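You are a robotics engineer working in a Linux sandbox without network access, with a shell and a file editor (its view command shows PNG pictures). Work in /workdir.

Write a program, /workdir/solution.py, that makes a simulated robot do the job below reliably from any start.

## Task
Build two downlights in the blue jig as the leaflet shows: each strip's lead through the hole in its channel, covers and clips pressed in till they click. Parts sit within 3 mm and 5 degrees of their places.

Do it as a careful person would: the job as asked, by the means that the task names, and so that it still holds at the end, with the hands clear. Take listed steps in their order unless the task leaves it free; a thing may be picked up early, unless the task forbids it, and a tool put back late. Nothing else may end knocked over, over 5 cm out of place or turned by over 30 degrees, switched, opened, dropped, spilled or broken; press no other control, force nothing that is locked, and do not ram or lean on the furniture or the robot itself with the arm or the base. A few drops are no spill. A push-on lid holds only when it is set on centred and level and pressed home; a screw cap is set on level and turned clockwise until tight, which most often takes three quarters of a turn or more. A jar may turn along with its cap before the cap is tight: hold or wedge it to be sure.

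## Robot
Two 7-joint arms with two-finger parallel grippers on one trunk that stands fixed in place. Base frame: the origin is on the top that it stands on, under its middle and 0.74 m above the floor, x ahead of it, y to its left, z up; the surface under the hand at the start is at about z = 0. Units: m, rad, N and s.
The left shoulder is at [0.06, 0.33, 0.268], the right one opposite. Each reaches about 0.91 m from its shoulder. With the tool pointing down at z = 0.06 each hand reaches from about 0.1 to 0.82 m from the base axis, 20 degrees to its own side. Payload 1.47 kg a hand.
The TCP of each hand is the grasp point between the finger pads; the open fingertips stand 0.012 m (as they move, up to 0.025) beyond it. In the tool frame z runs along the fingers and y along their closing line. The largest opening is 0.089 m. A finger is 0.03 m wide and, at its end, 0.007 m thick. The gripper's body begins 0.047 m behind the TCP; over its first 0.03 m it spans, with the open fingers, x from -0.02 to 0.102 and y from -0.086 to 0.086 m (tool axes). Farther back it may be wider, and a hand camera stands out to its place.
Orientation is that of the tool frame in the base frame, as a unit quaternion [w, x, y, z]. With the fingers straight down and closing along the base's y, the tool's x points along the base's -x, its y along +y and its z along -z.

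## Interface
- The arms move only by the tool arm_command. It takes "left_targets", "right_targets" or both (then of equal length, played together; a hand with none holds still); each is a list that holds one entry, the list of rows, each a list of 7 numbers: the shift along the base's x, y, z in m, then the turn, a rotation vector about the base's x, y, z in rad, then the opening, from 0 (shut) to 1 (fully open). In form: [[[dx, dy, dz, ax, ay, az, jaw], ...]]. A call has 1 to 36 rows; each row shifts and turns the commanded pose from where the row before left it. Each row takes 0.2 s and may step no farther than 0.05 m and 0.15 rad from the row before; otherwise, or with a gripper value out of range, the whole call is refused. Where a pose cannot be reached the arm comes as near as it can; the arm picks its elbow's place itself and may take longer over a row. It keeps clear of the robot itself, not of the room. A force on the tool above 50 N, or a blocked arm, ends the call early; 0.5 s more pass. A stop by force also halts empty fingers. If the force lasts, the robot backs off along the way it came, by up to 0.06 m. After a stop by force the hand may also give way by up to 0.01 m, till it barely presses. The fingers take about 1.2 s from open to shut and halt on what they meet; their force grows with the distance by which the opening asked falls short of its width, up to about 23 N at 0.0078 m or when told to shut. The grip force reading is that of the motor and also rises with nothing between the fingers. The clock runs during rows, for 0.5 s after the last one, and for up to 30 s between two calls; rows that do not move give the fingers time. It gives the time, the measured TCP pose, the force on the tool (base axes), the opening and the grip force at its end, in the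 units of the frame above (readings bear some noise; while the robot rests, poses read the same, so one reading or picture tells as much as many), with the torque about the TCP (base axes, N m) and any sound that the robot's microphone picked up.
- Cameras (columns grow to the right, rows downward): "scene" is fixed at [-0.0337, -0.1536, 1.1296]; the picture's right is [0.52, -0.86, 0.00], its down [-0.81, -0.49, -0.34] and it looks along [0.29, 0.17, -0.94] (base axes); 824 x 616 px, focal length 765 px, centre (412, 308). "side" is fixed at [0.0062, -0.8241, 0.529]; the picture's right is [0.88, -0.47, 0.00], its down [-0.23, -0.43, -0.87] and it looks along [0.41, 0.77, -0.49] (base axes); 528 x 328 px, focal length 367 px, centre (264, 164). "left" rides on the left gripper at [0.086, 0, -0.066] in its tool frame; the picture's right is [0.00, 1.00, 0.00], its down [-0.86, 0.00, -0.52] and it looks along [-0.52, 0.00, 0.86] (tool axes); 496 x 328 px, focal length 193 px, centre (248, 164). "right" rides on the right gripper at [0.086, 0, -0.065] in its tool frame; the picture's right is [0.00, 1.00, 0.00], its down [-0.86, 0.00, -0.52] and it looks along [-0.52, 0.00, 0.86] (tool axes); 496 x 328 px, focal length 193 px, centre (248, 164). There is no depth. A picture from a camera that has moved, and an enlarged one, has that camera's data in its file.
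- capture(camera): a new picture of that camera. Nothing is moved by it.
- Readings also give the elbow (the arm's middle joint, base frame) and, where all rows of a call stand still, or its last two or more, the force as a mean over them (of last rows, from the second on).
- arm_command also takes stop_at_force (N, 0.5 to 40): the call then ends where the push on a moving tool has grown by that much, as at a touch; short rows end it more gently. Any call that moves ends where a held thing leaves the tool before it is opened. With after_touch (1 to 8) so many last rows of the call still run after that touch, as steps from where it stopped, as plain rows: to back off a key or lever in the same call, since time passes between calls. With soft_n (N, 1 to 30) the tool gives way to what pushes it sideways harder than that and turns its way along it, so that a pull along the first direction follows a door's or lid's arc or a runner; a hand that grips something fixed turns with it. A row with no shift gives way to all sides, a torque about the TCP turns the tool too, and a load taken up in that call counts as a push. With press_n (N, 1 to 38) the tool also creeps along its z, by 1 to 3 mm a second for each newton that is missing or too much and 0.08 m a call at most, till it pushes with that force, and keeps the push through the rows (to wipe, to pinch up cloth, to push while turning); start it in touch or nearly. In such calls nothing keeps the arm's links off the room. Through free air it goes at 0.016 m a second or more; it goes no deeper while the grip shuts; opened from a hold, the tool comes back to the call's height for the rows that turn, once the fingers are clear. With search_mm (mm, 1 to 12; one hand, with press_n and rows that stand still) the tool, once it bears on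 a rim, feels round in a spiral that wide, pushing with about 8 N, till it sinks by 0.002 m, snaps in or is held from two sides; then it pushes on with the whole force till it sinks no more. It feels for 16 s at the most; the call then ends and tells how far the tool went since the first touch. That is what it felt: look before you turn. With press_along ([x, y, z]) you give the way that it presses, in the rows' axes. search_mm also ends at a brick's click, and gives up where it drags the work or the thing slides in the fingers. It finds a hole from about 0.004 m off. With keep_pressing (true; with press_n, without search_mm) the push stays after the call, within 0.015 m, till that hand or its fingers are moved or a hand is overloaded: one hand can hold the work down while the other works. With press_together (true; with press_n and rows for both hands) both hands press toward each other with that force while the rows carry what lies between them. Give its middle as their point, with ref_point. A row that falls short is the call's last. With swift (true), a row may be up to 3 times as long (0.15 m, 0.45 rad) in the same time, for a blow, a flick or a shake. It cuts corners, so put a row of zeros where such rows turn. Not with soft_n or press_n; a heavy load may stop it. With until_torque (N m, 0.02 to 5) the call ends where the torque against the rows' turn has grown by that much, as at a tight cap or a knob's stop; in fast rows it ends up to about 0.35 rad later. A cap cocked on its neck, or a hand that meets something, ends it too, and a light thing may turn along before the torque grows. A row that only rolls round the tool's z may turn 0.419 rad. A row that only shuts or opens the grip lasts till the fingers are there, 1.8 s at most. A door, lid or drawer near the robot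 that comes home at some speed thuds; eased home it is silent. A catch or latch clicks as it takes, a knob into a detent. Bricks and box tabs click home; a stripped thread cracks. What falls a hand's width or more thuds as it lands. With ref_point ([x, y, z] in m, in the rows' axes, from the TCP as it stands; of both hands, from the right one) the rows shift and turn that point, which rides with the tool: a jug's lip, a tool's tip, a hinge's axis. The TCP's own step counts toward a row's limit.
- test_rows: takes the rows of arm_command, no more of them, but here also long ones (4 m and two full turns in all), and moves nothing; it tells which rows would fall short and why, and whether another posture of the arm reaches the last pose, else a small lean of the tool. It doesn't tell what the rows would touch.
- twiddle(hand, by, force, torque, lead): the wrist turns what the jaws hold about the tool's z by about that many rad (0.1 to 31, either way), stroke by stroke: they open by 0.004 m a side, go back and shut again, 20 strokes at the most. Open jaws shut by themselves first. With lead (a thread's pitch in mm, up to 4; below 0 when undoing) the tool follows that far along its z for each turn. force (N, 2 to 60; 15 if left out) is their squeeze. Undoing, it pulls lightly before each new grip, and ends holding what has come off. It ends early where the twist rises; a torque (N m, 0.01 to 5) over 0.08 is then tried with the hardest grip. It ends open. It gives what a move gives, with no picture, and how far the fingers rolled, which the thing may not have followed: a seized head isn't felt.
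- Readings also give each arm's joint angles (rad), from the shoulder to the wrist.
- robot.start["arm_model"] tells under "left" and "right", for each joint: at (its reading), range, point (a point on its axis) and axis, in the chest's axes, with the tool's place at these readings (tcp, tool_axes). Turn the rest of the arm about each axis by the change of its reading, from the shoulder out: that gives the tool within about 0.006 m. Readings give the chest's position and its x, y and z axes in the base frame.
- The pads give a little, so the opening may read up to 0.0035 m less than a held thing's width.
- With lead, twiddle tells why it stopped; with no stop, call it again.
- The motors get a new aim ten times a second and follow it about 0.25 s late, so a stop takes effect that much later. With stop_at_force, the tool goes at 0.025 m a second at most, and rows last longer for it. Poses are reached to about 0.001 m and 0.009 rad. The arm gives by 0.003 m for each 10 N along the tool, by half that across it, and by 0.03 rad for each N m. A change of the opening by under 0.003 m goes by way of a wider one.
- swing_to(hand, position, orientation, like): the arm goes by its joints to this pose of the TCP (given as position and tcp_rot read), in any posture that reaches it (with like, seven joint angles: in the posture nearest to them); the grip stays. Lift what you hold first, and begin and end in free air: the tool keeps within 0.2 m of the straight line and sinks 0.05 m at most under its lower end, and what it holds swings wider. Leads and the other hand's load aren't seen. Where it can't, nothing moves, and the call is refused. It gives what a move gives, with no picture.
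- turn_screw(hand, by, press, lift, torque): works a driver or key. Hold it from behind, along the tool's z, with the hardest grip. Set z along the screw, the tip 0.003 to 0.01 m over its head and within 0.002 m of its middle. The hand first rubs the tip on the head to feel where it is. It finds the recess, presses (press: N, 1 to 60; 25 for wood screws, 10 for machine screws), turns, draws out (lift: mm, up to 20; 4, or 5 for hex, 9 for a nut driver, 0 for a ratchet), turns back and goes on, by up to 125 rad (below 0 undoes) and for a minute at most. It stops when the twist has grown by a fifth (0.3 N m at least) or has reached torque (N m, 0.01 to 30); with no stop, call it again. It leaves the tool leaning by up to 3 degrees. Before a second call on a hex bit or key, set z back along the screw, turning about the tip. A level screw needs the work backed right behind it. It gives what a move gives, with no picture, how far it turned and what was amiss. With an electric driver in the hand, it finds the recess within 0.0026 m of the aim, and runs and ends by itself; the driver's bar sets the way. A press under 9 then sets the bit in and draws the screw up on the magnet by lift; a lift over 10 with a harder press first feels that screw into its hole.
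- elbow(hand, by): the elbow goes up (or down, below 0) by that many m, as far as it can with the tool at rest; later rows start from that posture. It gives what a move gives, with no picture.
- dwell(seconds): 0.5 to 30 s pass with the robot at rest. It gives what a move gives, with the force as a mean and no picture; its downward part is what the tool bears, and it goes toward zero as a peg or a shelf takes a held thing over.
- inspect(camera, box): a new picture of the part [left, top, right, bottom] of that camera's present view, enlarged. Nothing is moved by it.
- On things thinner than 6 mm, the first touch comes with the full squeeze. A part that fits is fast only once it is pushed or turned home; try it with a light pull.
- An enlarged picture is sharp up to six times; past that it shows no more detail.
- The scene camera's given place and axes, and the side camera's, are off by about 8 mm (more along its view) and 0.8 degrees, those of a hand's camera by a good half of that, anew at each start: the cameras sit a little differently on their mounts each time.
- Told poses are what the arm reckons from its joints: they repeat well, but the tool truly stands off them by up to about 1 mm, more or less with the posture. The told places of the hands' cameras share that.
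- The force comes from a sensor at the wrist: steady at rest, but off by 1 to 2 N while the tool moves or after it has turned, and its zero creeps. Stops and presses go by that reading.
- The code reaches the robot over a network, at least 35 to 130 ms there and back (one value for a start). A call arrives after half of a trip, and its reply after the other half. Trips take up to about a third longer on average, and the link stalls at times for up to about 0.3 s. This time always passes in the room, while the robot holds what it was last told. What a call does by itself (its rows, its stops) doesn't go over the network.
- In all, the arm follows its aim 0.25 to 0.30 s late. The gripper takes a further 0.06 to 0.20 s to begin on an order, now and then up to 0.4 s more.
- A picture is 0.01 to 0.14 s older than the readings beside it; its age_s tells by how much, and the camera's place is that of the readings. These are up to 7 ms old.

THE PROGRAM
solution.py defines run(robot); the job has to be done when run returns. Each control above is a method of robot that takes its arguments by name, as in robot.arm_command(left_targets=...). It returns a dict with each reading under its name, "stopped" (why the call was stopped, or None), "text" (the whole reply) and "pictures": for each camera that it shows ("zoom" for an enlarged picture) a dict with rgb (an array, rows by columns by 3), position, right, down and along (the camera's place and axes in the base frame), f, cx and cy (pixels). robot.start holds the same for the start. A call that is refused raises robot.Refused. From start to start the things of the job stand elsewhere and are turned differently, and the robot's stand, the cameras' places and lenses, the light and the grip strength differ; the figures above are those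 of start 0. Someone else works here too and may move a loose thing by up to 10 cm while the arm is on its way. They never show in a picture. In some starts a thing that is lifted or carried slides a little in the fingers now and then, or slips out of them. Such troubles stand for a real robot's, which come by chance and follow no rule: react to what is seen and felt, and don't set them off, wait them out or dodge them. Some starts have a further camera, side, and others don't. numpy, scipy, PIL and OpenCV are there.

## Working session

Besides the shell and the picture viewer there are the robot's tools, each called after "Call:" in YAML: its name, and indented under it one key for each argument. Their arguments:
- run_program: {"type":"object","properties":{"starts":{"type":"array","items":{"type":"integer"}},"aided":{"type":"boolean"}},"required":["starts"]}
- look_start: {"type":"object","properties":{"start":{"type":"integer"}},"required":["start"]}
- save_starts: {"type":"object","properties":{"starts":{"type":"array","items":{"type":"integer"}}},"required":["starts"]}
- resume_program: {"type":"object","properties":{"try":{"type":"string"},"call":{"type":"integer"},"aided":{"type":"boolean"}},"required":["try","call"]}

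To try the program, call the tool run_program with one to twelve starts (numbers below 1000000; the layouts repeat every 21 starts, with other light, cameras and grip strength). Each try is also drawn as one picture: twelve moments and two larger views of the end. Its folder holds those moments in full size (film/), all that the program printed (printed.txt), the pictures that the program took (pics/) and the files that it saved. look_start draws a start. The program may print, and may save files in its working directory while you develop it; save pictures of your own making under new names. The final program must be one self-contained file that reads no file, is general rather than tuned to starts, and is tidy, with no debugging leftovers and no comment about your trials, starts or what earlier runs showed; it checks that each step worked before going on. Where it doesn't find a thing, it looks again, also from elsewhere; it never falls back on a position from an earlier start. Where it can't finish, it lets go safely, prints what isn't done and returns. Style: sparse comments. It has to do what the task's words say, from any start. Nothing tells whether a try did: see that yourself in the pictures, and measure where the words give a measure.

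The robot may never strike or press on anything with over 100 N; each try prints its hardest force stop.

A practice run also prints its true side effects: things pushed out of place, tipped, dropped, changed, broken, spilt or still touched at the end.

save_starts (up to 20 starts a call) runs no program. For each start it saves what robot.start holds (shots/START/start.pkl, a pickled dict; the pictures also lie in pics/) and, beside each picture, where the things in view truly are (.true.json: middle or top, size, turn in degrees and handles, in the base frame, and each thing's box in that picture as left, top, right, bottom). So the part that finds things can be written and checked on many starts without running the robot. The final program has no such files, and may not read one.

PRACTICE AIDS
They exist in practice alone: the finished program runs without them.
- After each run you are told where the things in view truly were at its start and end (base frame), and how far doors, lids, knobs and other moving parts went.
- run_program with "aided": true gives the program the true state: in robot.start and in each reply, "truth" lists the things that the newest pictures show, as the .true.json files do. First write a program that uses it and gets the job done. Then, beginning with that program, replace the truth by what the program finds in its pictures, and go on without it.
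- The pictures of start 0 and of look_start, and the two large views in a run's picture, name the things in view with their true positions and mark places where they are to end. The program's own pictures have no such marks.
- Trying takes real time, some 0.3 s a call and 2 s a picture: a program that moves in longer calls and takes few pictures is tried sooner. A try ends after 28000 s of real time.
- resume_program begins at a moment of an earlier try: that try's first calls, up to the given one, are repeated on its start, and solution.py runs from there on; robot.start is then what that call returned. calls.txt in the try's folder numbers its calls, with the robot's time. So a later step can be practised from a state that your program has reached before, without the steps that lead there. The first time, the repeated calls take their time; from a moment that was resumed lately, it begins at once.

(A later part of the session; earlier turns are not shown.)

Call:
run_program:
  starts: [126,131,133,135,136,141,142,143,144,145,149,159]

```text
start 126: the program ran to its end; ended at 1883 s after 1239 calls; force stops 0; side effects: none; picture: runs/024_start126/film.png
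truly, at the start (base frame, m): downlight housing middle [0.257, 0.404, 0.024], turned -1.0 degrees; wired led strip middle [0.508, 0.367, 0.02], turned 89.0 degrees; channel reflector middle [0.182, -0.139, 0.011], turned -120.0 degrees; wired led strip middle [0.491, 0.582, 0.02], turned 121.0 degrees; channel reflector middle [0.465, -0.321, 0.011], turned -55.0 degrees; downlight housing middle [0.231, 0.598, 0.024], turned -179.0 degrees; wired led strip middle [0.357, 0.133, 0.03], turned -141.0 degrees; channel reflector middle [0.279, -0.193, 0.011], turned -101.0 degrees; wired led strip middle [0.309, 0.233, 0.024], turned 5.0 degrees; channel reflector middle [0.198, -0.383, 0.011], turned -74.0 degrees; channel cover middle [0.39, -0.065, 0.007], turned -1.0 degrees; spring clip middle [0.275, -0.086, 0.005], turned -111.0 degrees; channel cover middle [0.388, -0.163, 0.007], turned -22.0 degrees; spring clip middle [0.378, 0.054, 0.008], turned -168.0 degrees; channel cover middle [0.061, -0.193, 0.007], turned -84.0 degrees; spring clip middle [0.371, 0.013, 0.011], turned -171.0 degrees
truly, at the end (base frame, m): downlight housing middle [0.28, 0.055, 0.054], turned 0.0 degrees; wired led strip middle [0.279, 0.08, 0.036], turned 0.0 degrees; channel reflector middle [0.281, 0.081, 0.067], turned 180.0 degrees; wired led strip middle [0.28, 0.159, 0.036], turned 180.0 degrees; channel reflector middle [0.28, 0.029, 0.067], turned 0.0 degrees; downlight housing middle [0.28, 0.185, 0.054], turned -180.0 degrees; wired led strip middle [0.28, 0.028, 0.036], turned 0.0 degrees; channel reflector middle [0.28, 0.159, 0.067], turned 0.0 degrees; wired led strip middle [0.28, 0.211, 0.036], turned 0.0 degrees; channel reflector middle [0.28, 0.211,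 0.067], turned 0.0 degrees; channel cover middle [0.28, 0.081, 0.079], turned 180.0 degrees; spring clip middle [0.362, 0.054, 0.057], turned 0.0 degrees; channel cover middle [0.28, 0.159, 0.079], turned 0.0 degrees; spring clip middle [0.362, 0.185, 0.057], turned 180.0 degrees; channel cover middle [0.28, 0.211, 0.079], turned -180.0 degrees; spring clip middle [0.198, 0.055, 0.057], turned -180.0 degrees
Trying again: the strip is not seen where it was set down.
Trying again: the cover slipped out of its grip.
Trying again: the clip slipped out of its grip.
Trying again: the clip slipped out of its grip.
Trying again: the fingers did not shut on the clip.
Trying again: the fingers did not shut on the clip.
Trying again: no clip can be taken.
Trying again: no clip can be taken.
Trying again: no clip can be taken.
Trying again: no clip can be taken.
Both downlights are built.

start 131: the program ran to its end; ended at 1143 s after 795 calls; force stops 0; side effects: none; picture: runs/024_start131/film.png
truly, at the start (base frame, m): downlight housing middle [0.301, 0.396, 0.024], turned 1.0 degrees; wired led strip middle [0.478, 0.52, 0.034], turned 7.0 degrees; channel reflector middle [0.106, -0.047, 0.011], turned 115.0 degrees; wired led strip middle [0.519, 0.602, 0.02], turned -149.0 degrees; channel reflector middle [0.246, -0.055, 0.011], turned -32.0 degrees; downlight housing middle [0.074, 0.531, 0.024], turned 33.0 degrees; wired led strip middle [0.328, 0.28, 0.03], turned -161.0 degrees; channel reflector middle [0.27, -0.163, 0.011], turned -36.0 degrees; wired led strip middle [0.5, 0.385, 0.013], turned 98.0 degrees; channel reflector middle [0.271, -0.314, 0.011], turned 39.0 degrees; channel cover middle [0.441, -0.024, 0.007],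 turned -3.0 degrees; spring clip middle [0.516, 0.192, 0.005], turned 0.0 degrees; channel cover middle [0.452, -0.089, 0.007], turned -4.0 degrees; spring clip middle [0.123, 0.101, 0.005], turned -94.0 degrees; channel cover middle [0.437, -0.161, 0.007], turned -1.0 degrees; spring clip middle [0.465, 0.026, 0.005], turned -174.0 degrees
truly, at the end (base frame, m): downlight housing middle [0.33, 0.235, 0.054], turned 0.0 degrees; wired led strip middle [0.331, 0.13, 0.036], turned 0.0 degrees; channel reflector middle [0.331, 0.131, 0.067], turned 180.0 degrees; wired led strip middle [0.329, 0.261, 0.036], turned 180.0 degrees; channel reflector middle [0.329, 0.209, 0.067], turned 0.0 degrees; downlight housing middle [0.331, 0.104, 0.054], turned 0.0 degrees; wired led strip middle [0.33, 0.209, 0.036], turned 180.0 degrees; channel reflector middle [0.33, 0.261, 0.067], turned 0.0 degrees; wired led strip middle [0.33, 0.078, 0.036], turned 0.0 degrees; channel reflector middle [0.331, 0.079, 0.067], turned 0.0 degrees; channel cover middle [0.33, 0.261, 0.079], turned 0.0 degrees; spring clip middle [0.248, 0.235, 0.057], turned 180.0 degrees; channel cover middle [0.331, 0.078, 0.079], turned 0.0 degrees; spring clip middle [0.412, 0.234, 0.057], turned 179.0 degrees; channel cover middle [0.331, 0.13, 0.079], turned 0.0 degrees; spring clip middle [0.413, 0.104, 0.057], turned 179.0 degrees
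Trying again: the fingers did not get to the strip.
Trying again: the cover is not where it was seen.
Both downlights are built.

start 133: the program ran to its end; ended at 1076 s after 778 calls; force stops 0; side effects: none; picture: runs/024_start133/film.png
truly, at the start (base frame, m): downlight housing middle [0.304, 0.294, 0.024], turned 19.0 degrees; wired led strip middle [0.473, 0.22, 0.02], turned -97.0 degrees; channel reflector middle [0.155, -0.083, 0.011], turned 93.0 degrees; wired led strip middle [0.437, 0.048, 0.005], turned 92.0 degrees; channel reflector middle [0.26, -0.294, 0.011], turned 129.0 degrees; downlight housing middle [0.319, 0.473, 0.024], turned -180.0 degrees; wired led strip middle [0.493, 0.341, 0.034], turned 1.0 degrees; channel reflector middle [0.143, -0.455, 0.011], turned -14.0 degrees; wired led strip middle [0.501, 0.483, 0.02], turned -162.0 degrees; channel reflector middle [0.392, -0.324, 0.011], turned -156.0 degrees; channel cover middle [0.326, -0.148, 0.007], turned 174.0 degrees; spring clip middle [0.439, -0.178, 0.005], turned -17.0 degrees; channel cover middle [0.378, -0.459, 0.007], turned 93.0 degrees; spring clip middle [0.146, 0.129, 0.005], turned 30.0 degrees; channel cover middle [0.546, -0.332, 0.007], turned 87.0 degrees; spring clip middle [0.427, -0.046, 0.008], turned -180.0 degrees
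truly, at the end (base frame, m): downlight housing middle [0.33, -0.045, 0.054], turned 0.0 degrees; wired led strip middle [0.331, -0.019, 0.036], turned 0.0 degrees; channel reflector middle [0.33, -0.018, 0.067], turned 0.0 degrees; wired led strip middle [0.33, -0.071, 0.036], turned 0.0 degrees; channel reflector middle [0.331, -0.071, 0.067], turned 0.0 degrees; downlight housing middle [0.33, 0.085, 0.054], turned -180.0 degrees; wired led strip middle [0.331, 0.059, 0.036], turned 1.0 degrees; channel reflector middle [0.33, 0.111, 0.067], turned 0.0 degrees; wired led strip middle [0.33, 0.111, 0.036], turned -180.0 degrees; channel reflector middle [0.331, 0.059, 0.067], turned -179.0 degrees; channel cover middle [0.331, 0.059, 0.079], turned -179.0 degrees; spring clip middle [0.412, -0.045, 0.057], turned 180.0 degrees; channel cover middle [0.33, -0.071, 0.079], turned -180.0 degrees; spring clip middle [0.248, -0.044, 0.057], turned 180.0 degrees; channel cover middle [0.33, 0.111, 0.079], turned 0.0 degrees; spring clip middle [0.412, 0.086, 0.057], turned -179.0 degrees
Trying again: the strip is not where it was seen.
Both downlights are built.

start 135: the program ran to its end; ended at 2685 s after 1795 calls; force stops 0; side effects: none; picture: runs/024_start135/film.png
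truly, at the start (base frame, m): downlight housing middle [0.266, 0.347, 0.024], turned -4.0 degrees; wired led strip middle [0.502, 0.541, 0.02], turned 109.0 degrees; channel reflector middle [0.096, 0.12, 0.011], turned -149.0 degrees; wired led strip middle [0.443, 0.552, 0.02], turned 87.0 degrees; channel reflector middle [0.185, -0.059, 0.011], turned -1.0 degrees; downlight housing middle [0.23, 0.523, 0.024], turned 172.0 degrees; wired led strip middle [0.442, 0.331, 0.013], turned 82.0 degrees; channel reflector middle [0.159, -0.188, 0.011], turned -96.0 degrees; wired led strip middle [0.283, 0.138, 0.03], turned 115.0 degrees; channel reflector middle [0.263, -0.18, 0.011], turned 171.0 degrees; channel cover middle [0.404, -0.066, 0.007], turned 7.0 degrees; spring clip middle [0.142, 0.392, 0.005], turned -85.0 degrees; channel cover middle [0.378, -0.393, 0.007], turned -13.0 degrees; spring clip middle [0.201, 0.111, 0.015], turned -172.0 degrees; channel cover middle [0.21, -0.373, 0.007], turned -25.0 degrees; spring clip middle [0.342, -0.013, 0.014], turned 90.0 degrees
truly, at the end (base frame, m): downlight housing middle [0.279, 0.055, 0.054], turned 0.0 degrees; wired led strip middle [0.28, 0.081, 0.036], turned 0.0 degrees; channel reflector middle [0.279, 0.081, 0.067], turned 180.0 degrees; wired led strip middle [0.28, 0.029, 0.036], turned 180.0 degrees; channel reflector middle [0.28, 0.029, 0.067], turned 0.0 degrees; downlight housing middle [0.28, 0.185, 0.054], turned 179.0 degrees; wired led strip middle [0.281, 0.21, 0.036], turned 179.0 degrees; channel reflector middle [0.28, 0.211, 0.067], turned 179.0 degrees; wired led strip middle [0.28, 0.158, 0.036], turned 179.0 degrees; channel reflector middle [0.28, 0.159, 0.067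], turned 179.0 degrees; channel cover middle [0.28, 0.029, 0.079], turned 0.0 degrees; spring clip middle [0.127, 0.371, 0.005], turned -88.0 degrees; channel cover middle [0.28, 0.159, 0.079], turned -1.0 degrees; spring clip middle [0.362, 0.184, 0.057], turned 179.0 degrees; channel cover middle [0.28, 0.211, 0.079], turned -1.0 degrees; spring clip middle [0.197, 0.055, 0.057], turned 179.0 degrees
Trying again: the strip slipped out of its grip.
Trying again: the fingers did not shut on the clip.
Trying again: the fingers did not get to the clip.
Trying again: the left arm found no way.
Trying again: the left arm found no way.
Trying again: the fingers did not get to the clip.
Trying again: the fingers did not get to the clip.
Trying again: the fingers have no room at the clip.
Trying again: the fingers did not shut on the clip.
Trying again: the left arm found no way.
Trying again: the left arm found no way.
Trying again: the left arm found no way.
Trying again: the left arm found no way.
Trying again: the left arm found no way.
Trying again: the left arm found no way.
Trying again: the left arm found no way.
Trying again: the left arm found no way.
Trying again: the left arm found no way.
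Trying again: the left arm found no way.
Trying again: the left arm found no way.
Trying again: the left arm found no way.
Trying again: the left arm found no way.
Trying again: the left arm found no way.
Trying again: the left arm found no way.
Trying again: the left arm found no way.
Trying again: the left arm found no way.
Not fitted: 1 x clip.
                      ^^^^^^^^^^^^^^^^^^^^^^^^^^^^^^^^^^^^^
RuntimeError: enough setbacks

start 136: the program ran to its end; ended at 1018 s after 721 calls; force stops 0; side effects: none; picture: runs/024_start136/film.png
truly, at the start (base frame, m): downlight housing middle [0.232, 0.247, 0.024], turned -3.0 degrees; wired led strip middle [0.437, 0.47, 0.02], turned -91.0 degrees; channel reflector middle [0.185, -0.478, 0.011], turned -8.0 degrees; wired led strip middle [0.25, 0.11, 0.03], turned 88.0 degrees; channel reflector middle [0.209, -0.246, 0.011], turned 2.0 degrees; downlight housing middle [0.174, 0.483, 0.024], turned -27.0 degrees; wired led strip middle [0.457, 0.275, 0.034], turned 4.0 degrees; channel reflector middle [0.217, -0.311, 0.011], turned -3.0 degrees; wired led strip middle [0.246, 0.015, 0.03], turned -163.0 degrees; channel reflector middle [0.21, -0.393, 0.011], turned -7.0 degrees; channel cover middle [0.399, -0.188, 0.007], turned -3.0 degrees; spring clip middle [0.367, 0.134, 0.015], turned 155.0 degrees; channel cover middle [0.228, -0.154, 0.007], turned 152.0 degrees; spring clip middle [0.358, -0.122, 0.009], turned 116.0 degrees; channel cover middle [0.385, -0.316, 0.007], turned -149.0 degrees; spring clip middle [0.431, 0.15, 0.005], turned -58.0 degrees
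truly, at the end (base frame, m): downlight housing middle [0.28, -0.046, 0.054], turned 0.0 degrees; wired led strip middle [0.281, -0.071, 0.036], turned -180.0 degrees; channel reflector middle [0.281, 0.059, 0.067], turned 0.0 degrees; wired led strip middle [0.281, 0.059, 0.036], turned 0.0 degrees; channel reflector middle [0.28, -0.071, 0.067], turned 0.0 degrees; downlight housing middle [0.28, 0.085, 0.054], turned 0.0 degrees; wired led strip middle [0.281, 0.11, 0.036], turned 0.0 degrees; channel reflector middle [0.281, 0.111, 0.067], turned 0.0 degrees; wired led strip middle [0.281, -0.02, 0.036], turned 180.0 degrees; channel reflector middle [0.281, -0.019, 0.067], turned 0.0 degrees; channel cover middle [0.28, -0.072, 0.079], turned 0.0 degrees; spring clip middle [0.198, 0.084, 0.057], turned 2.0 degrees; channel cover middle [0.28, 0.111, 0.079], turned 180.0 degrees; spring clip middle [0.362, 0.085, 0.057], turned -180.0 degrees; channel cover middle [0.28, -0.02, 0.079], turned -180.0 degrees; spring clip middle [0.362, -0.046, 0.057], turned 179.0 degrees
Both downlights are built.

start 141: the program ran to its end; ended at 1121 s after 770 calls; force stops 0; side effects: none; picture: runs/024_start141/film.png
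truly, at the start (base frame, m): downlight housing middle [0.312, 0.392, 0.024], turned 14.0 degrees; wired led strip middle [0.482, 0.529, 0.02], turned -108.0 degrees; channel reflector middle [0.154, 0.057, 0.011], turned 140.0 degrees; wired led strip middle [0.508, 0.299, 0.02], turned 79.0 degrees; channel reflector middle [0.348, -0.409, 0.011], turned -154.0 degrees; downlight housing middle [0.244, 0.603, 0.024], turned 71.0 degrees; wired led strip middle [0.434, 0.15, 0.01], turned 59.0 degrees; channel reflector middle [0.107, -0.174, 0.011], turned 30.0 degrees; wired led strip middle [0.3, 0.187, 0.03], turned 20.0 degrees; channel reflector middle [0.213, -0.251, 0.011], turned 88.0 degrees; channel cover middle [0.441, -0.068, 0.007], turned -4.0 degrees; spring clip middle [0.391, -0.022, 0.009], turned 76.0 degrees; channel cover middle [0.407, -0.146, 0.007], turned 21.0 degrees; spring clip middle [0.166, 0.149, 0.005], turned -45.0 degrees; channel cover middle [0.552, -0.224, 0.007], turned 1.0 degrees; spring clip middle [0.241, -0.07, 0.005], turned -156.0 degrees
truly, at the end (base frame, m): downlight housing middle [0.33, 0.185, 0.054], turned -1.0 degrees; wired led strip middle [0.33, 0.212, 0.036], turned 180.0 degrees; channel reflector middle [0.33, 0.211, 0.067], turned 180.0 degrees; wired led strip middle [0.33, 0.081, 0.036], turned 0.0 degrees; channel reflector middle [0.329, 0.159, 0.067], turned 180.0 degrees; downlight housing middle [0.329, 0.055, 0.054], turned 180.0 degrees; wired led strip middle [0.33, 0.159, 0.036], turned 0.0 degrees; channel reflector middle [0.329, 0.081, 0.067], turned 0.0 degrees; wired led strip middle [0.329, 0.029, 0.036], turned -1.0 degrees; channel reflector middle [0.329, 0.029, 0.067],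 turned 0.0 degrees; channel cover middle [0.329, 0.029, 0.079], turned 0.0 degrees; spring clip middle [0.247, 0.055, 0.057], turned -180.0 degrees; channel cover middle [0.33, 0.159, 0.079], turned 0.0 degrees; spring clip middle [0.248, 0.186, 0.057], turned 0.0 degrees; channel cover middle [0.33, 0.211, 0.079], turned 0.0 degrees; spring clip middle [0.411, 0.055, 0.057], turned -179.0 degrees
Trying again: the fingers did not shut on the clip.
Trying again: the reflector is not where it was seen.
Both downlights are built.

start 142: the program ran to its end; ended at 1112 s after 746 calls; force stops 0; side effects: none; picture: runs/024_start142/film.png
truly, at the start (base frame, m): downlight housing middle [0.351, 0.326, 0.024], turned -3.0 degrees; wired led strip middle [0.395, 0.531, 0.02], turned 163.0 degrees; channel reflector middle [0.291, -0.11, 0.011], turned 9.0 degrees; wired led strip middle [0.609, 0.35, 0.02], turned -74.0 degrees; channel reflector middle [0.263, -0.196, 0.011], turned 7.0 degrees; downlight housing middle [0.158, 0.516, 0.024], turned -78.0 degrees; wired led strip middle [0.206, 0.146, 0.005], turned 94.0 degrees; channel reflector middle [0.199, -0.266, 0.011], turned 7.0 degrees; wired led strip middle [0.545, 0.471, 0.02], turned -131.0 degrees; channel reflector middle [0.19, -0.394, 0.011], turned 72.0 degrees; channel cover middle [0.449, -0.108, 0.007], turned -4.0 degrees; spring clip middle [0.433, -0.011, 0.005], turned 66.0 degrees; channel cover middle [0.426, -0.175, 0.007], turned -3.0 degrees; spring clip middle [0.455, 0.216, 0.005], turned -89.0 degrees; channel cover middle [0.426, -0.255, 0.007], turned -4.0 degrees; spring clip middle [0.204, 0.002, 0.005], turned 83.0 degrees
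truly, at the end (base frame, m): downlight housing middle [0.331, 0.135, 0.054], turned 0.0 degrees; wired led strip middle [0.331, 0.161, 0.036], turned 180.0 degrees; channel reflector middle [0.33, 0.03, 0.067], turned 0.0 degrees; wired led strip middle [0.33, -0.021, 0.036], turned 0.0 degrees; channel reflector middle [0.33, 0.161, 0.067], turned 0.0 degrees; downlight housing middle [0.33, 0.005, 0.054], turned -180.0 degrees; channel reflector middle [0.33, -0.021, 0.067], turned 0.0 degrees; wired led strip middle [0.331, 0.109, 0.036], turned -180.0 degrees; channel reflector middle [0.331, 0.109, 0.067], turned -180.0 degrees; channel cover middle [0.33, -0.021, 0.079], turned 0.0 degrees; spring clip middle [0.249, 0.135, 0.057], turned 0.0 degrees; channel cover middle [0.33, 0.031, 0.079], turned 0.0 degrees; spring clip middle [0.412, 0.005, 0.057], turned 180.0 degrees; channel cover middle [0.331, 0.109, 0.079], turned 1.0 degrees; spring clip middle [0.248, 0.005, 0.057], turned 180.0 degrees; channel cover middle [0.331, 0.161, 0.079], turned 0.0 degrees
Trying again: the reflector is not where it was seen.
Both downlights are built.

start 143: the program ran to its end; ended at 1254 s after 887 calls; force stops 0; side effects: none; picture: runs/024_start143/film.png
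truly, at the start (base frame, m): downlight housing middle [0.255, 0.195, 0.024], turned 1.0 degrees; wired led strip middle [0.44, 0.327, 0.034], turned 0.0 degrees; channel reflector middle [0.256, -0.499, 0.011], turned -26.0 degrees; wired led strip middle [0.482, 0.411, 0.02], turned 137.0 degrees; channel reflector middle [0.192, -0.261, 0.011], turned 25.0 degrees; downlight housing middle [0.231, 0.354, 0.024], turned 12.0 degrees; wired led strip middle [0.44, 0.231, 0.034], turned 0.0 degrees; channel reflector middle [0.241, -0.369, 0.011], turned 1.0 degrees; wired led strip middle [0.431, 0.145, 0.009], turned -74.0 degrees; channel reflector middle [0.239, -0.423, 0.011], turned -2.0 degrees; channel cover middle [0.392, -0.193, 0.007], turned -164.0 degrees; spring clip middle [0.152, 0.099, 0.005], turned 43.0 degrees; channel cover middle [0.37, -0.29, 0.007], turned 0.0 degrees; spring clip middle [0.294, 0.1, 0.015], turned -114.0 degrees; channel cover middle [0.382, -0.359, 0.007], turned 1.0 degrees; spring clip middle [0.193, -0.024, 0.015], turned 0.0 degrees
truly, at the end (base frame, m): downlight housing middle [0.28, 0.035, 0.054], turned -180.0 degrees; wired led strip middle [0.28, 0.061, 0.036], turned 0.0 degrees; channel reflector middle [0.281, 0.01, 0.067], turned 0.0 degrees; wired led strip middle [0.281, -0.07, 0.036], turned -180.0 degrees; channel reflector middle [0.28, 0.062, 0.067], turned 0.0 degrees; downlight housing middle [0.28, -0.096, 0.054], turned 0.0 degrees; wired led strip middle [0.281, 0.009, 0.036], turned 0.0 degrees; channel reflector middle [0.28, -0.122, 0.067], turned 0.0 degrees; wired led strip middle [0.281, -0.122, 0.036], turned 0.0 degrees; channel reflector middle [0.281, -0.07, 0.067], turned 0.0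 degrees; channel cover middle [0.28, -0.07, 0.079], turned 180.0 degrees; spring clip middle [0.362, 0.036, 0.057], turned 180.0 degrees; channel cover middle [0.28, -0.122, 0.079], turned 0.0 degrees; spring clip middle [0.362, -0.096, 0.057], turned -180.0 degrees; channel cover middle [0.28, 0.009, 0.079], turned 0.0 degrees; spring clip middle [0.198, -0.096, 0.057], turned 0.0 degrees
Trying again: the housing slipped out of its grip.
Both downlights are built.

start 144: the program ran to its end; ended at 1160 s after 795 calls; force stops 0; side effects: none; picture: runs/024_start144/film.png
truly, at the start (base frame, m): downlight housing middle [0.27, 0.373, 0.024], turned -178.0 degrees; wired led strip middle [0.515, 0.61, 0.02], turned 109.0 degrees; channel reflector middle [0.159, -0.022, 0.011], turned 176.0 degrees; wired led strip middle [0.32, 0.226, 0.03], turned -42.0 degrees; channel reflector middle [0.302, -0.004, 0.011], turned -8.0 degrees; downlight housing middle [0.295, 0.584, 0.024], turned 168.0 degrees; wired led strip middle [0.543, 0.384, 0.02], turned -3.0 degrees; channel reflector middle [0.161, 0.118, 0.011], turned 68.0 degrees; wired led strip middle [0.504, 0.421, 0.034], turned -5.0 degrees; channel reflector middle [0.172, -0.176, 0.011], turned 71.0 degrees; channel cover middle [0.453, -0.043, 0.007], turned 21.0 degrees; spring clip middle [0.502, 0.32, 0.005], turned 112.0 degrees; channel cover middle [0.345, -0.305, 0.007], turned -5.0 degrees; spring clip middle [0.425, 0.156, 0.008], turned 180.0 degrees; channel cover middle [0.44, -0.135, 0.007], turned 8.0 degrees; spring clip middle [0.434, 0.319, 0.005], turned -55.0 degrees
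truly, at the end (base frame, m): downlight housing middle [0.33, 0.105, 0.054], turned -180.0 degrees; wired led strip middle [0.33, 0.131, 0.036], turned -180.0 degrees; channel reflector middle [0.329, 0.13, 0.067], turned -180.0 degrees; wired led strip middle [0.33, 0.262, 0.036], turned -1.0 degrees; channel reflector middle [0.33, 0.21, 0.067], turned 0.0 degrees; downlight housing middle [0.33, 0.235, 0.054], turned 180.0 degrees; wired led strip middle [0.33, 0.078, 0.036], turned 0.0 degrees; channel reflector middle [0.33, 0.262, 0.067], turned 0.0 degrees; wired led strip middle [0.33, 0.209, 0.036], turned 0.0 degrees; channel reflector middle [0.33, 0.079, 0.067], turned 0.0 degrees; channel cover middle [0.33, 0.079, 0.079], turned 0.0 degrees; spring clip middle [0.412, 0.235, 0.057], turned -179.0 degrees; channel cover middle [0.33, 0.131, 0.079], turned 0.0 degrees; spring clip middle [0.412, 0.105, 0.057], turned 180.0 degrees; channel cover middle [0.33, 0.261, 0.079], turned 0.0 degrees; spring clip middle [0.248, 0.236, 0.057], turned 180.0 degrees
Trying again: the strip slipped out of its grip.
Trying again: the reflector slipped out of its grip.
Both downlights are built.

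start 145: the program ran to its end; ended at 1095 s after 749 calls; force stops 0; side effects: none; picture: runs/024_start145/film.png
truly, at the start (base frame, m): downlight housing middle [0.293, 0.077, 0.024], turned 3.0 degrees; wired led strip middle [0.502, 0.24, 0.034], turned -2.0 degrees; channel reflector middle [0.254, -0.319, 0.011], turned -7.0 degrees; wired led strip middle [0.509, 0.277, 0.02], turned 3.0 degrees; channel reflector middle [0.226, -0.387, 0.011], turned 168.0 degrees; downlight housing middle [0.234, 0.28, 0.024], turned -119.0 degrees; wired led strip middle [0.306, -0.055, 0.03], turned -162.0 degrees; channel reflector middle [0.311, -0.508, 0.011], turned -89.0 degrees; wired led strip middle [0.498, 0.096, 0.034], turned -2.0 degrees; channel reflector middle [0.129, -0.561, 0.011], turned 123.0 degrees; channel cover middle [0.44, -0.315, 0.007], turned -1.0 degrees; spring clip middle [0.336, -0.26, 0.015], turned 48.0 degrees; channel cover middle [0.451, -0.416, 0.007], turned 55.0 degrees; spring clip middle [0.192, -0.079, 0.005], turned 16.0 degrees; channel cover middle [0.492, -0.624, 0.007], turned -18.0 degrees; spring clip middle [0.469, 0.012, 0.005], turned 121.0 degrees
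truly, at the end (base frame, m): downlight housing middle [0.33, -0.065, 0.054], turned 0.0 degrees; wired led strip middle [0.33, -0.091, 0.036], turned 0.0 degrees; channel reflector middle [0.33, -0.039, 0.067], turned 0.0 degrees; wired led strip middle [0.33, -0.221, 0.036], turned 0.0 degrees; channel reflector middle [0.33, -0.091, 0.067], turned -180.0 degrees; downlight housing middle [0.33, -0.194, 0.054], turned 180.0 degrees; wired led strip middle [0.33, -0.168, 0.036], turned 180.0 degrees; channel reflector middle [0.33, -0.221, 0.067], turned 0.0 degrees; wired led strip middle [0.331, -0.038, 0.036], turned 0.0 degrees; channel reflector middle [0.33, -0.168, 0.067], turned 180.0 degrees; channel cover middle [0.33, -0.22, 0.079], turned 0.0 degrees; spring clip middle [0.248, -0.064, 0.057], turned 0.0 degrees; channel cover middle [0.33, -0.091, 0.079], turned 0.0 degrees; spring clip middle [0.412, -0.065, 0.057], turned -180.0 degrees; channel cover middle [0.33, -0.039, 0.079], turned 0.0 degrees; spring clip middle [0.248, -0.194, 0.057], turned 179.0 degrees
Trying again: the reflector is not where it was seen.
Trying again: the left arm found no way.
Both downlights are built.

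start 149: the program ran to its end; ended at 1016 s after 717 calls; force stops 0; side effects: none; picture: runs/024_start149/film.png
truly, at the start (base frame, m): downlight housing middle [0.267, 0.263, 0.024], turned -2.0 degrees; wired led strip middle [0.587, 0.294, 0.02], turned -103.0 degrees; channel reflector middle [0.126, -0.054, 0.011], turned 125.0 degrees; wired led strip middle [0.49, 0.329, 0.034], turned 0.0 degrees; channel reflector middle [0.211, -0.183, 0.011], turned 13.0 degrees; downlight housing middle [0.316, 0.471, 0.024], turned -133.0 degrees; wired led strip middle [0.526, 0.459, 0.02], turned -84.0 degrees; channel reflector middle [0.325, -0.292, 0.011], turned -38.0 degrees; wired led strip middle [0.345, 0.115, 0.03], turned -65.0 degrees; channel reflector middle [0.436, -0.461, 0.011], turned -149.0 degrees; channel cover middle [0.439, -0.153, 0.007], turned -2.0 degrees; spring clip middle [0.434, -0.059, 0.005], turned 178.0 degrees; channel cover middle [0.181, -0.4, 0.007], turned 175.0 degrees; spring clip middle [0.309, -0.204, 0.005], turned -173.0 degrees; channel cover middle [0.465, -0.256, 0.007], turned 107.0 degrees; spring clip middle [0.422, 0.062, 0.011], turned -174.0 degrees
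truly, at the end (base frame, m): downlight housing middle [0.33, -0.045, 0.054], turned 0.0 degrees; wired led strip middle [0.331, -0.072, 0.036], turned -180.0 degrees; channel reflector middle [0.331, 0.112, 0.067], turned 180.0 degrees; wired led strip middle [0.331, 0.111, 0.036], turned 0.0 degrees; channel reflector middle [0.331, -0.02, 0.067], turned 0.0 degrees; downlight housing middle [0.331, 0.086, 0.054], turned 180.0 degrees; wired led strip middle [0.331, -0.02, 0.036], turned 180.0 degrees; channel reflector middle [0.33, -0.072, 0.067], turned 0.0 degrees; wired led strip middle [0.331, 0.06, 0.036], turned 0.0 degrees; channel reflector middle [0.331, 0.06, 0.067], turned -180.0 degrees; channel cover middle [0.33, -0.071, 0.079], turned 0.0 degrees; spring clip middle [0.249, 0.086, 0.057], turned 180.0 degrees; channel cover middle [0.331, 0.112, 0.079], turned 180.0 degrees; spring clip middle [0.413, 0.086, 0.057], turned -180.0 degrees; channel cover middle [0.33, -0.019, 0.079], turned -180.0 degrees; spring clip middle [0.248, -0.045, 0.057], turned -180.0 degrees
Both downlights are built.

start 159: the program ran to its end; ended at 1295 s after 855 calls; force stops 0; side effects: none; picture: runs/024_start159/film.png
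truly, at the start (base frame, m): downlight housing middle [0.201, 0.168, 0.025], turned 132.0 degrees; wired led strip middle [0.495, 0.091, 0.02], turned 79.0 degrees; channel reflector middle [0.122, -0.038, 0.011], turned -135.0 degrees; wired led strip middle [0.408, 0.083, 0.03], turned -95.0 degrees; channel reflector middle [0.207, -0.265, 0.011], turned 7.0 degrees; downlight housing middle [0.249, 0.423, 0.024], turned 127.0 degrees; wired led strip middle [0.38, -0.017, 0.03], turned 8.0 degrees; channel reflector middle [0.264, -0.367, 0.011], turned 32.0 degrees; wired led strip middle [0.519, 0.411, 0.02], turned 78.0 degrees; channel reflector middle [0.069, -0.43, 0.011], turned -13.0 degrees; channel cover middle [0.453, -0.219, 0.007], turned 0.0 degrees; spring clip middle [0.464, -0.162, 0.005], turned 19.0 degrees; channel cover middle [0.485, -0.43, 0.007], turned 168.0 degrees; spring clip middle [0.609, 0.16, 0.005], turned 169.0 degrees; channel cover middle [0.42, -0.322, 0.007], turned 129.0 degrees; spring clip middle [0.357, -0.187, 0.005], turned -96.0 degrees
truly, at the end (base frame, m): downlight housing middle [0.33, 0.035, 0.054], turned 180.0 degrees; wired led strip middle [0.33, -0.122, 0.036], turned 0.0 degrees; channel reflector middle [0.33, 0.06, 0.067], turned 180.0 degrees; wired led strip middle [0.331, -0.069, 0.036], turned 0.0 degrees; channel reflector middle [0.331, -0.122, 0.067], turned 0.0 degrees; downlight housing middle [0.331, -0.096, 0.054], turned 180.0 degrees; wired led strip middle [0.331, 0.061, 0.036], turned 0.0 degrees; channel reflector middle [0.331, 0.008, 0.067], turned 0.0 degrees; wired led strip middle [0.33, 0.009, 0.036], turned 0.0 degrees; channel reflector middle [0.331, -0.07, 0.067],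 turned 0.0 degrees; channel cover middle [0.331, -0.122, 0.079], turned 0.0 degrees; spring clip middle [0.412, 0.034, 0.057], turned 178.0 degrees; channel cover middle [0.33, 0.009, 0.079], turned -180.0 degrees; spring clip middle [0.248, 0.035, 0.057], turned 180.0 degrees; channel cover middle [0.331, -0.07, 0.079], turned -180.0 degrees; spring clip middle [0.413, -0.096, 0.057], turned 179.0 degrees
Trying again: the strip is not seen where it was set down.
Both downlights are built.
```

```bash
cd /workdir; grep -l "hardest press" runs/024_*/log.txt; cat lg.sh; grep -n "SETBACK" runs/024_start135/log.txt | cut -c1-200 | head -30; wc -l runs/024_start135/log.txt
```

```text
#!/bin/bash
# lg.sh run [from to] : without range, only plans and setbacks
f=/workdir/runs/$1/log.txt
if [ -z "$2" ]; then grep -E 'PLAN|SETBACK|HEARD.*thud|END|missing' $f | sed -E 's/ +/ /g; s/ at \[.*//; s/ open [0-9]+//' | cut -c1-130
else awk -v a=$2 -v b=$3 '{n=substr($1,2)+0} n>=a && n<=b' $f | sed -E "s/ +/ /g; s/'stop_at_force': /F/; s/'rows': //; s/ the force on the tool changed by as much as//; s/ \. arm_c//; s/[{}']//g" | if [ -z "$4" ]; then sed -E 's/ q=.*//'; else cat; fi | sed -E "s, n [0-9]+ , ,; s,F \[ ?-?0\.[0-9]? +-?0\.[0-9]? +-?0\.[0-9]? ?\] ,," | cut -c1-150; fi
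193:[257 306s] SETBACK the strip slipped out of its grip
595:[687 960s] SETBACK the fingers did not shut on the clip
696:[862 1195s] SETBACK the fingers did not get to the clip
729:[898 1271s] SETBACK the left arm found no way
759:[931 1333s] SETBACK the left arm found no way
771:[959 1396s] SETBACK the fingers did not get to the clip
788:[992 1470s] SETBACK the fingers did not get to the clip
802:[1010 1525s] SETBACK the fingers have no room at the clip
812:[1019 1568s] SETBACK the fingers did not shut on the clip
840:[1050 1633s] SETBACK the left arm found no way
865:[1078 1694s] SETBACK the left arm found no way
894:[1110 1763s] SETBACK the left arm found no way
921:[1140 1826s] SETBACK the left arm found no way
949:[1171 1890s] SETBACK the left arm found no way
978:[1203 1954s] SETBACK the left arm found no way
1008:[1236 2024s] SETBACK the left arm found no way
1036:[1267 2088s] SETBACK the left arm found no way
1067:[1301 2154s] SETBACK the left arm found no way
1097:[1334 2220s] SETBACK the left arm found no way
1128:[1368 2286s] SETBACK the left arm found no way
1155:[1398 2350s] SETBACK the left arm found no way
1182:[1428 2418s] SETBACK the left arm found no way
1211:[1460 2482s] SETBACK the left arm found no way
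1239:[1491 2546s] SETBACK the left arm found no way
1264:[1519 2610s] SETBACK the left arm found no way
1294:[1552 2680s] SETBACK the left arm found no way
1338:    DEBUG("SETBACK", setback)
1341:    if _N[3] >= MAX_SETBACKS: raise RuntimeError("enough setbacks")
1345 runs/024_start135/log.txt
```

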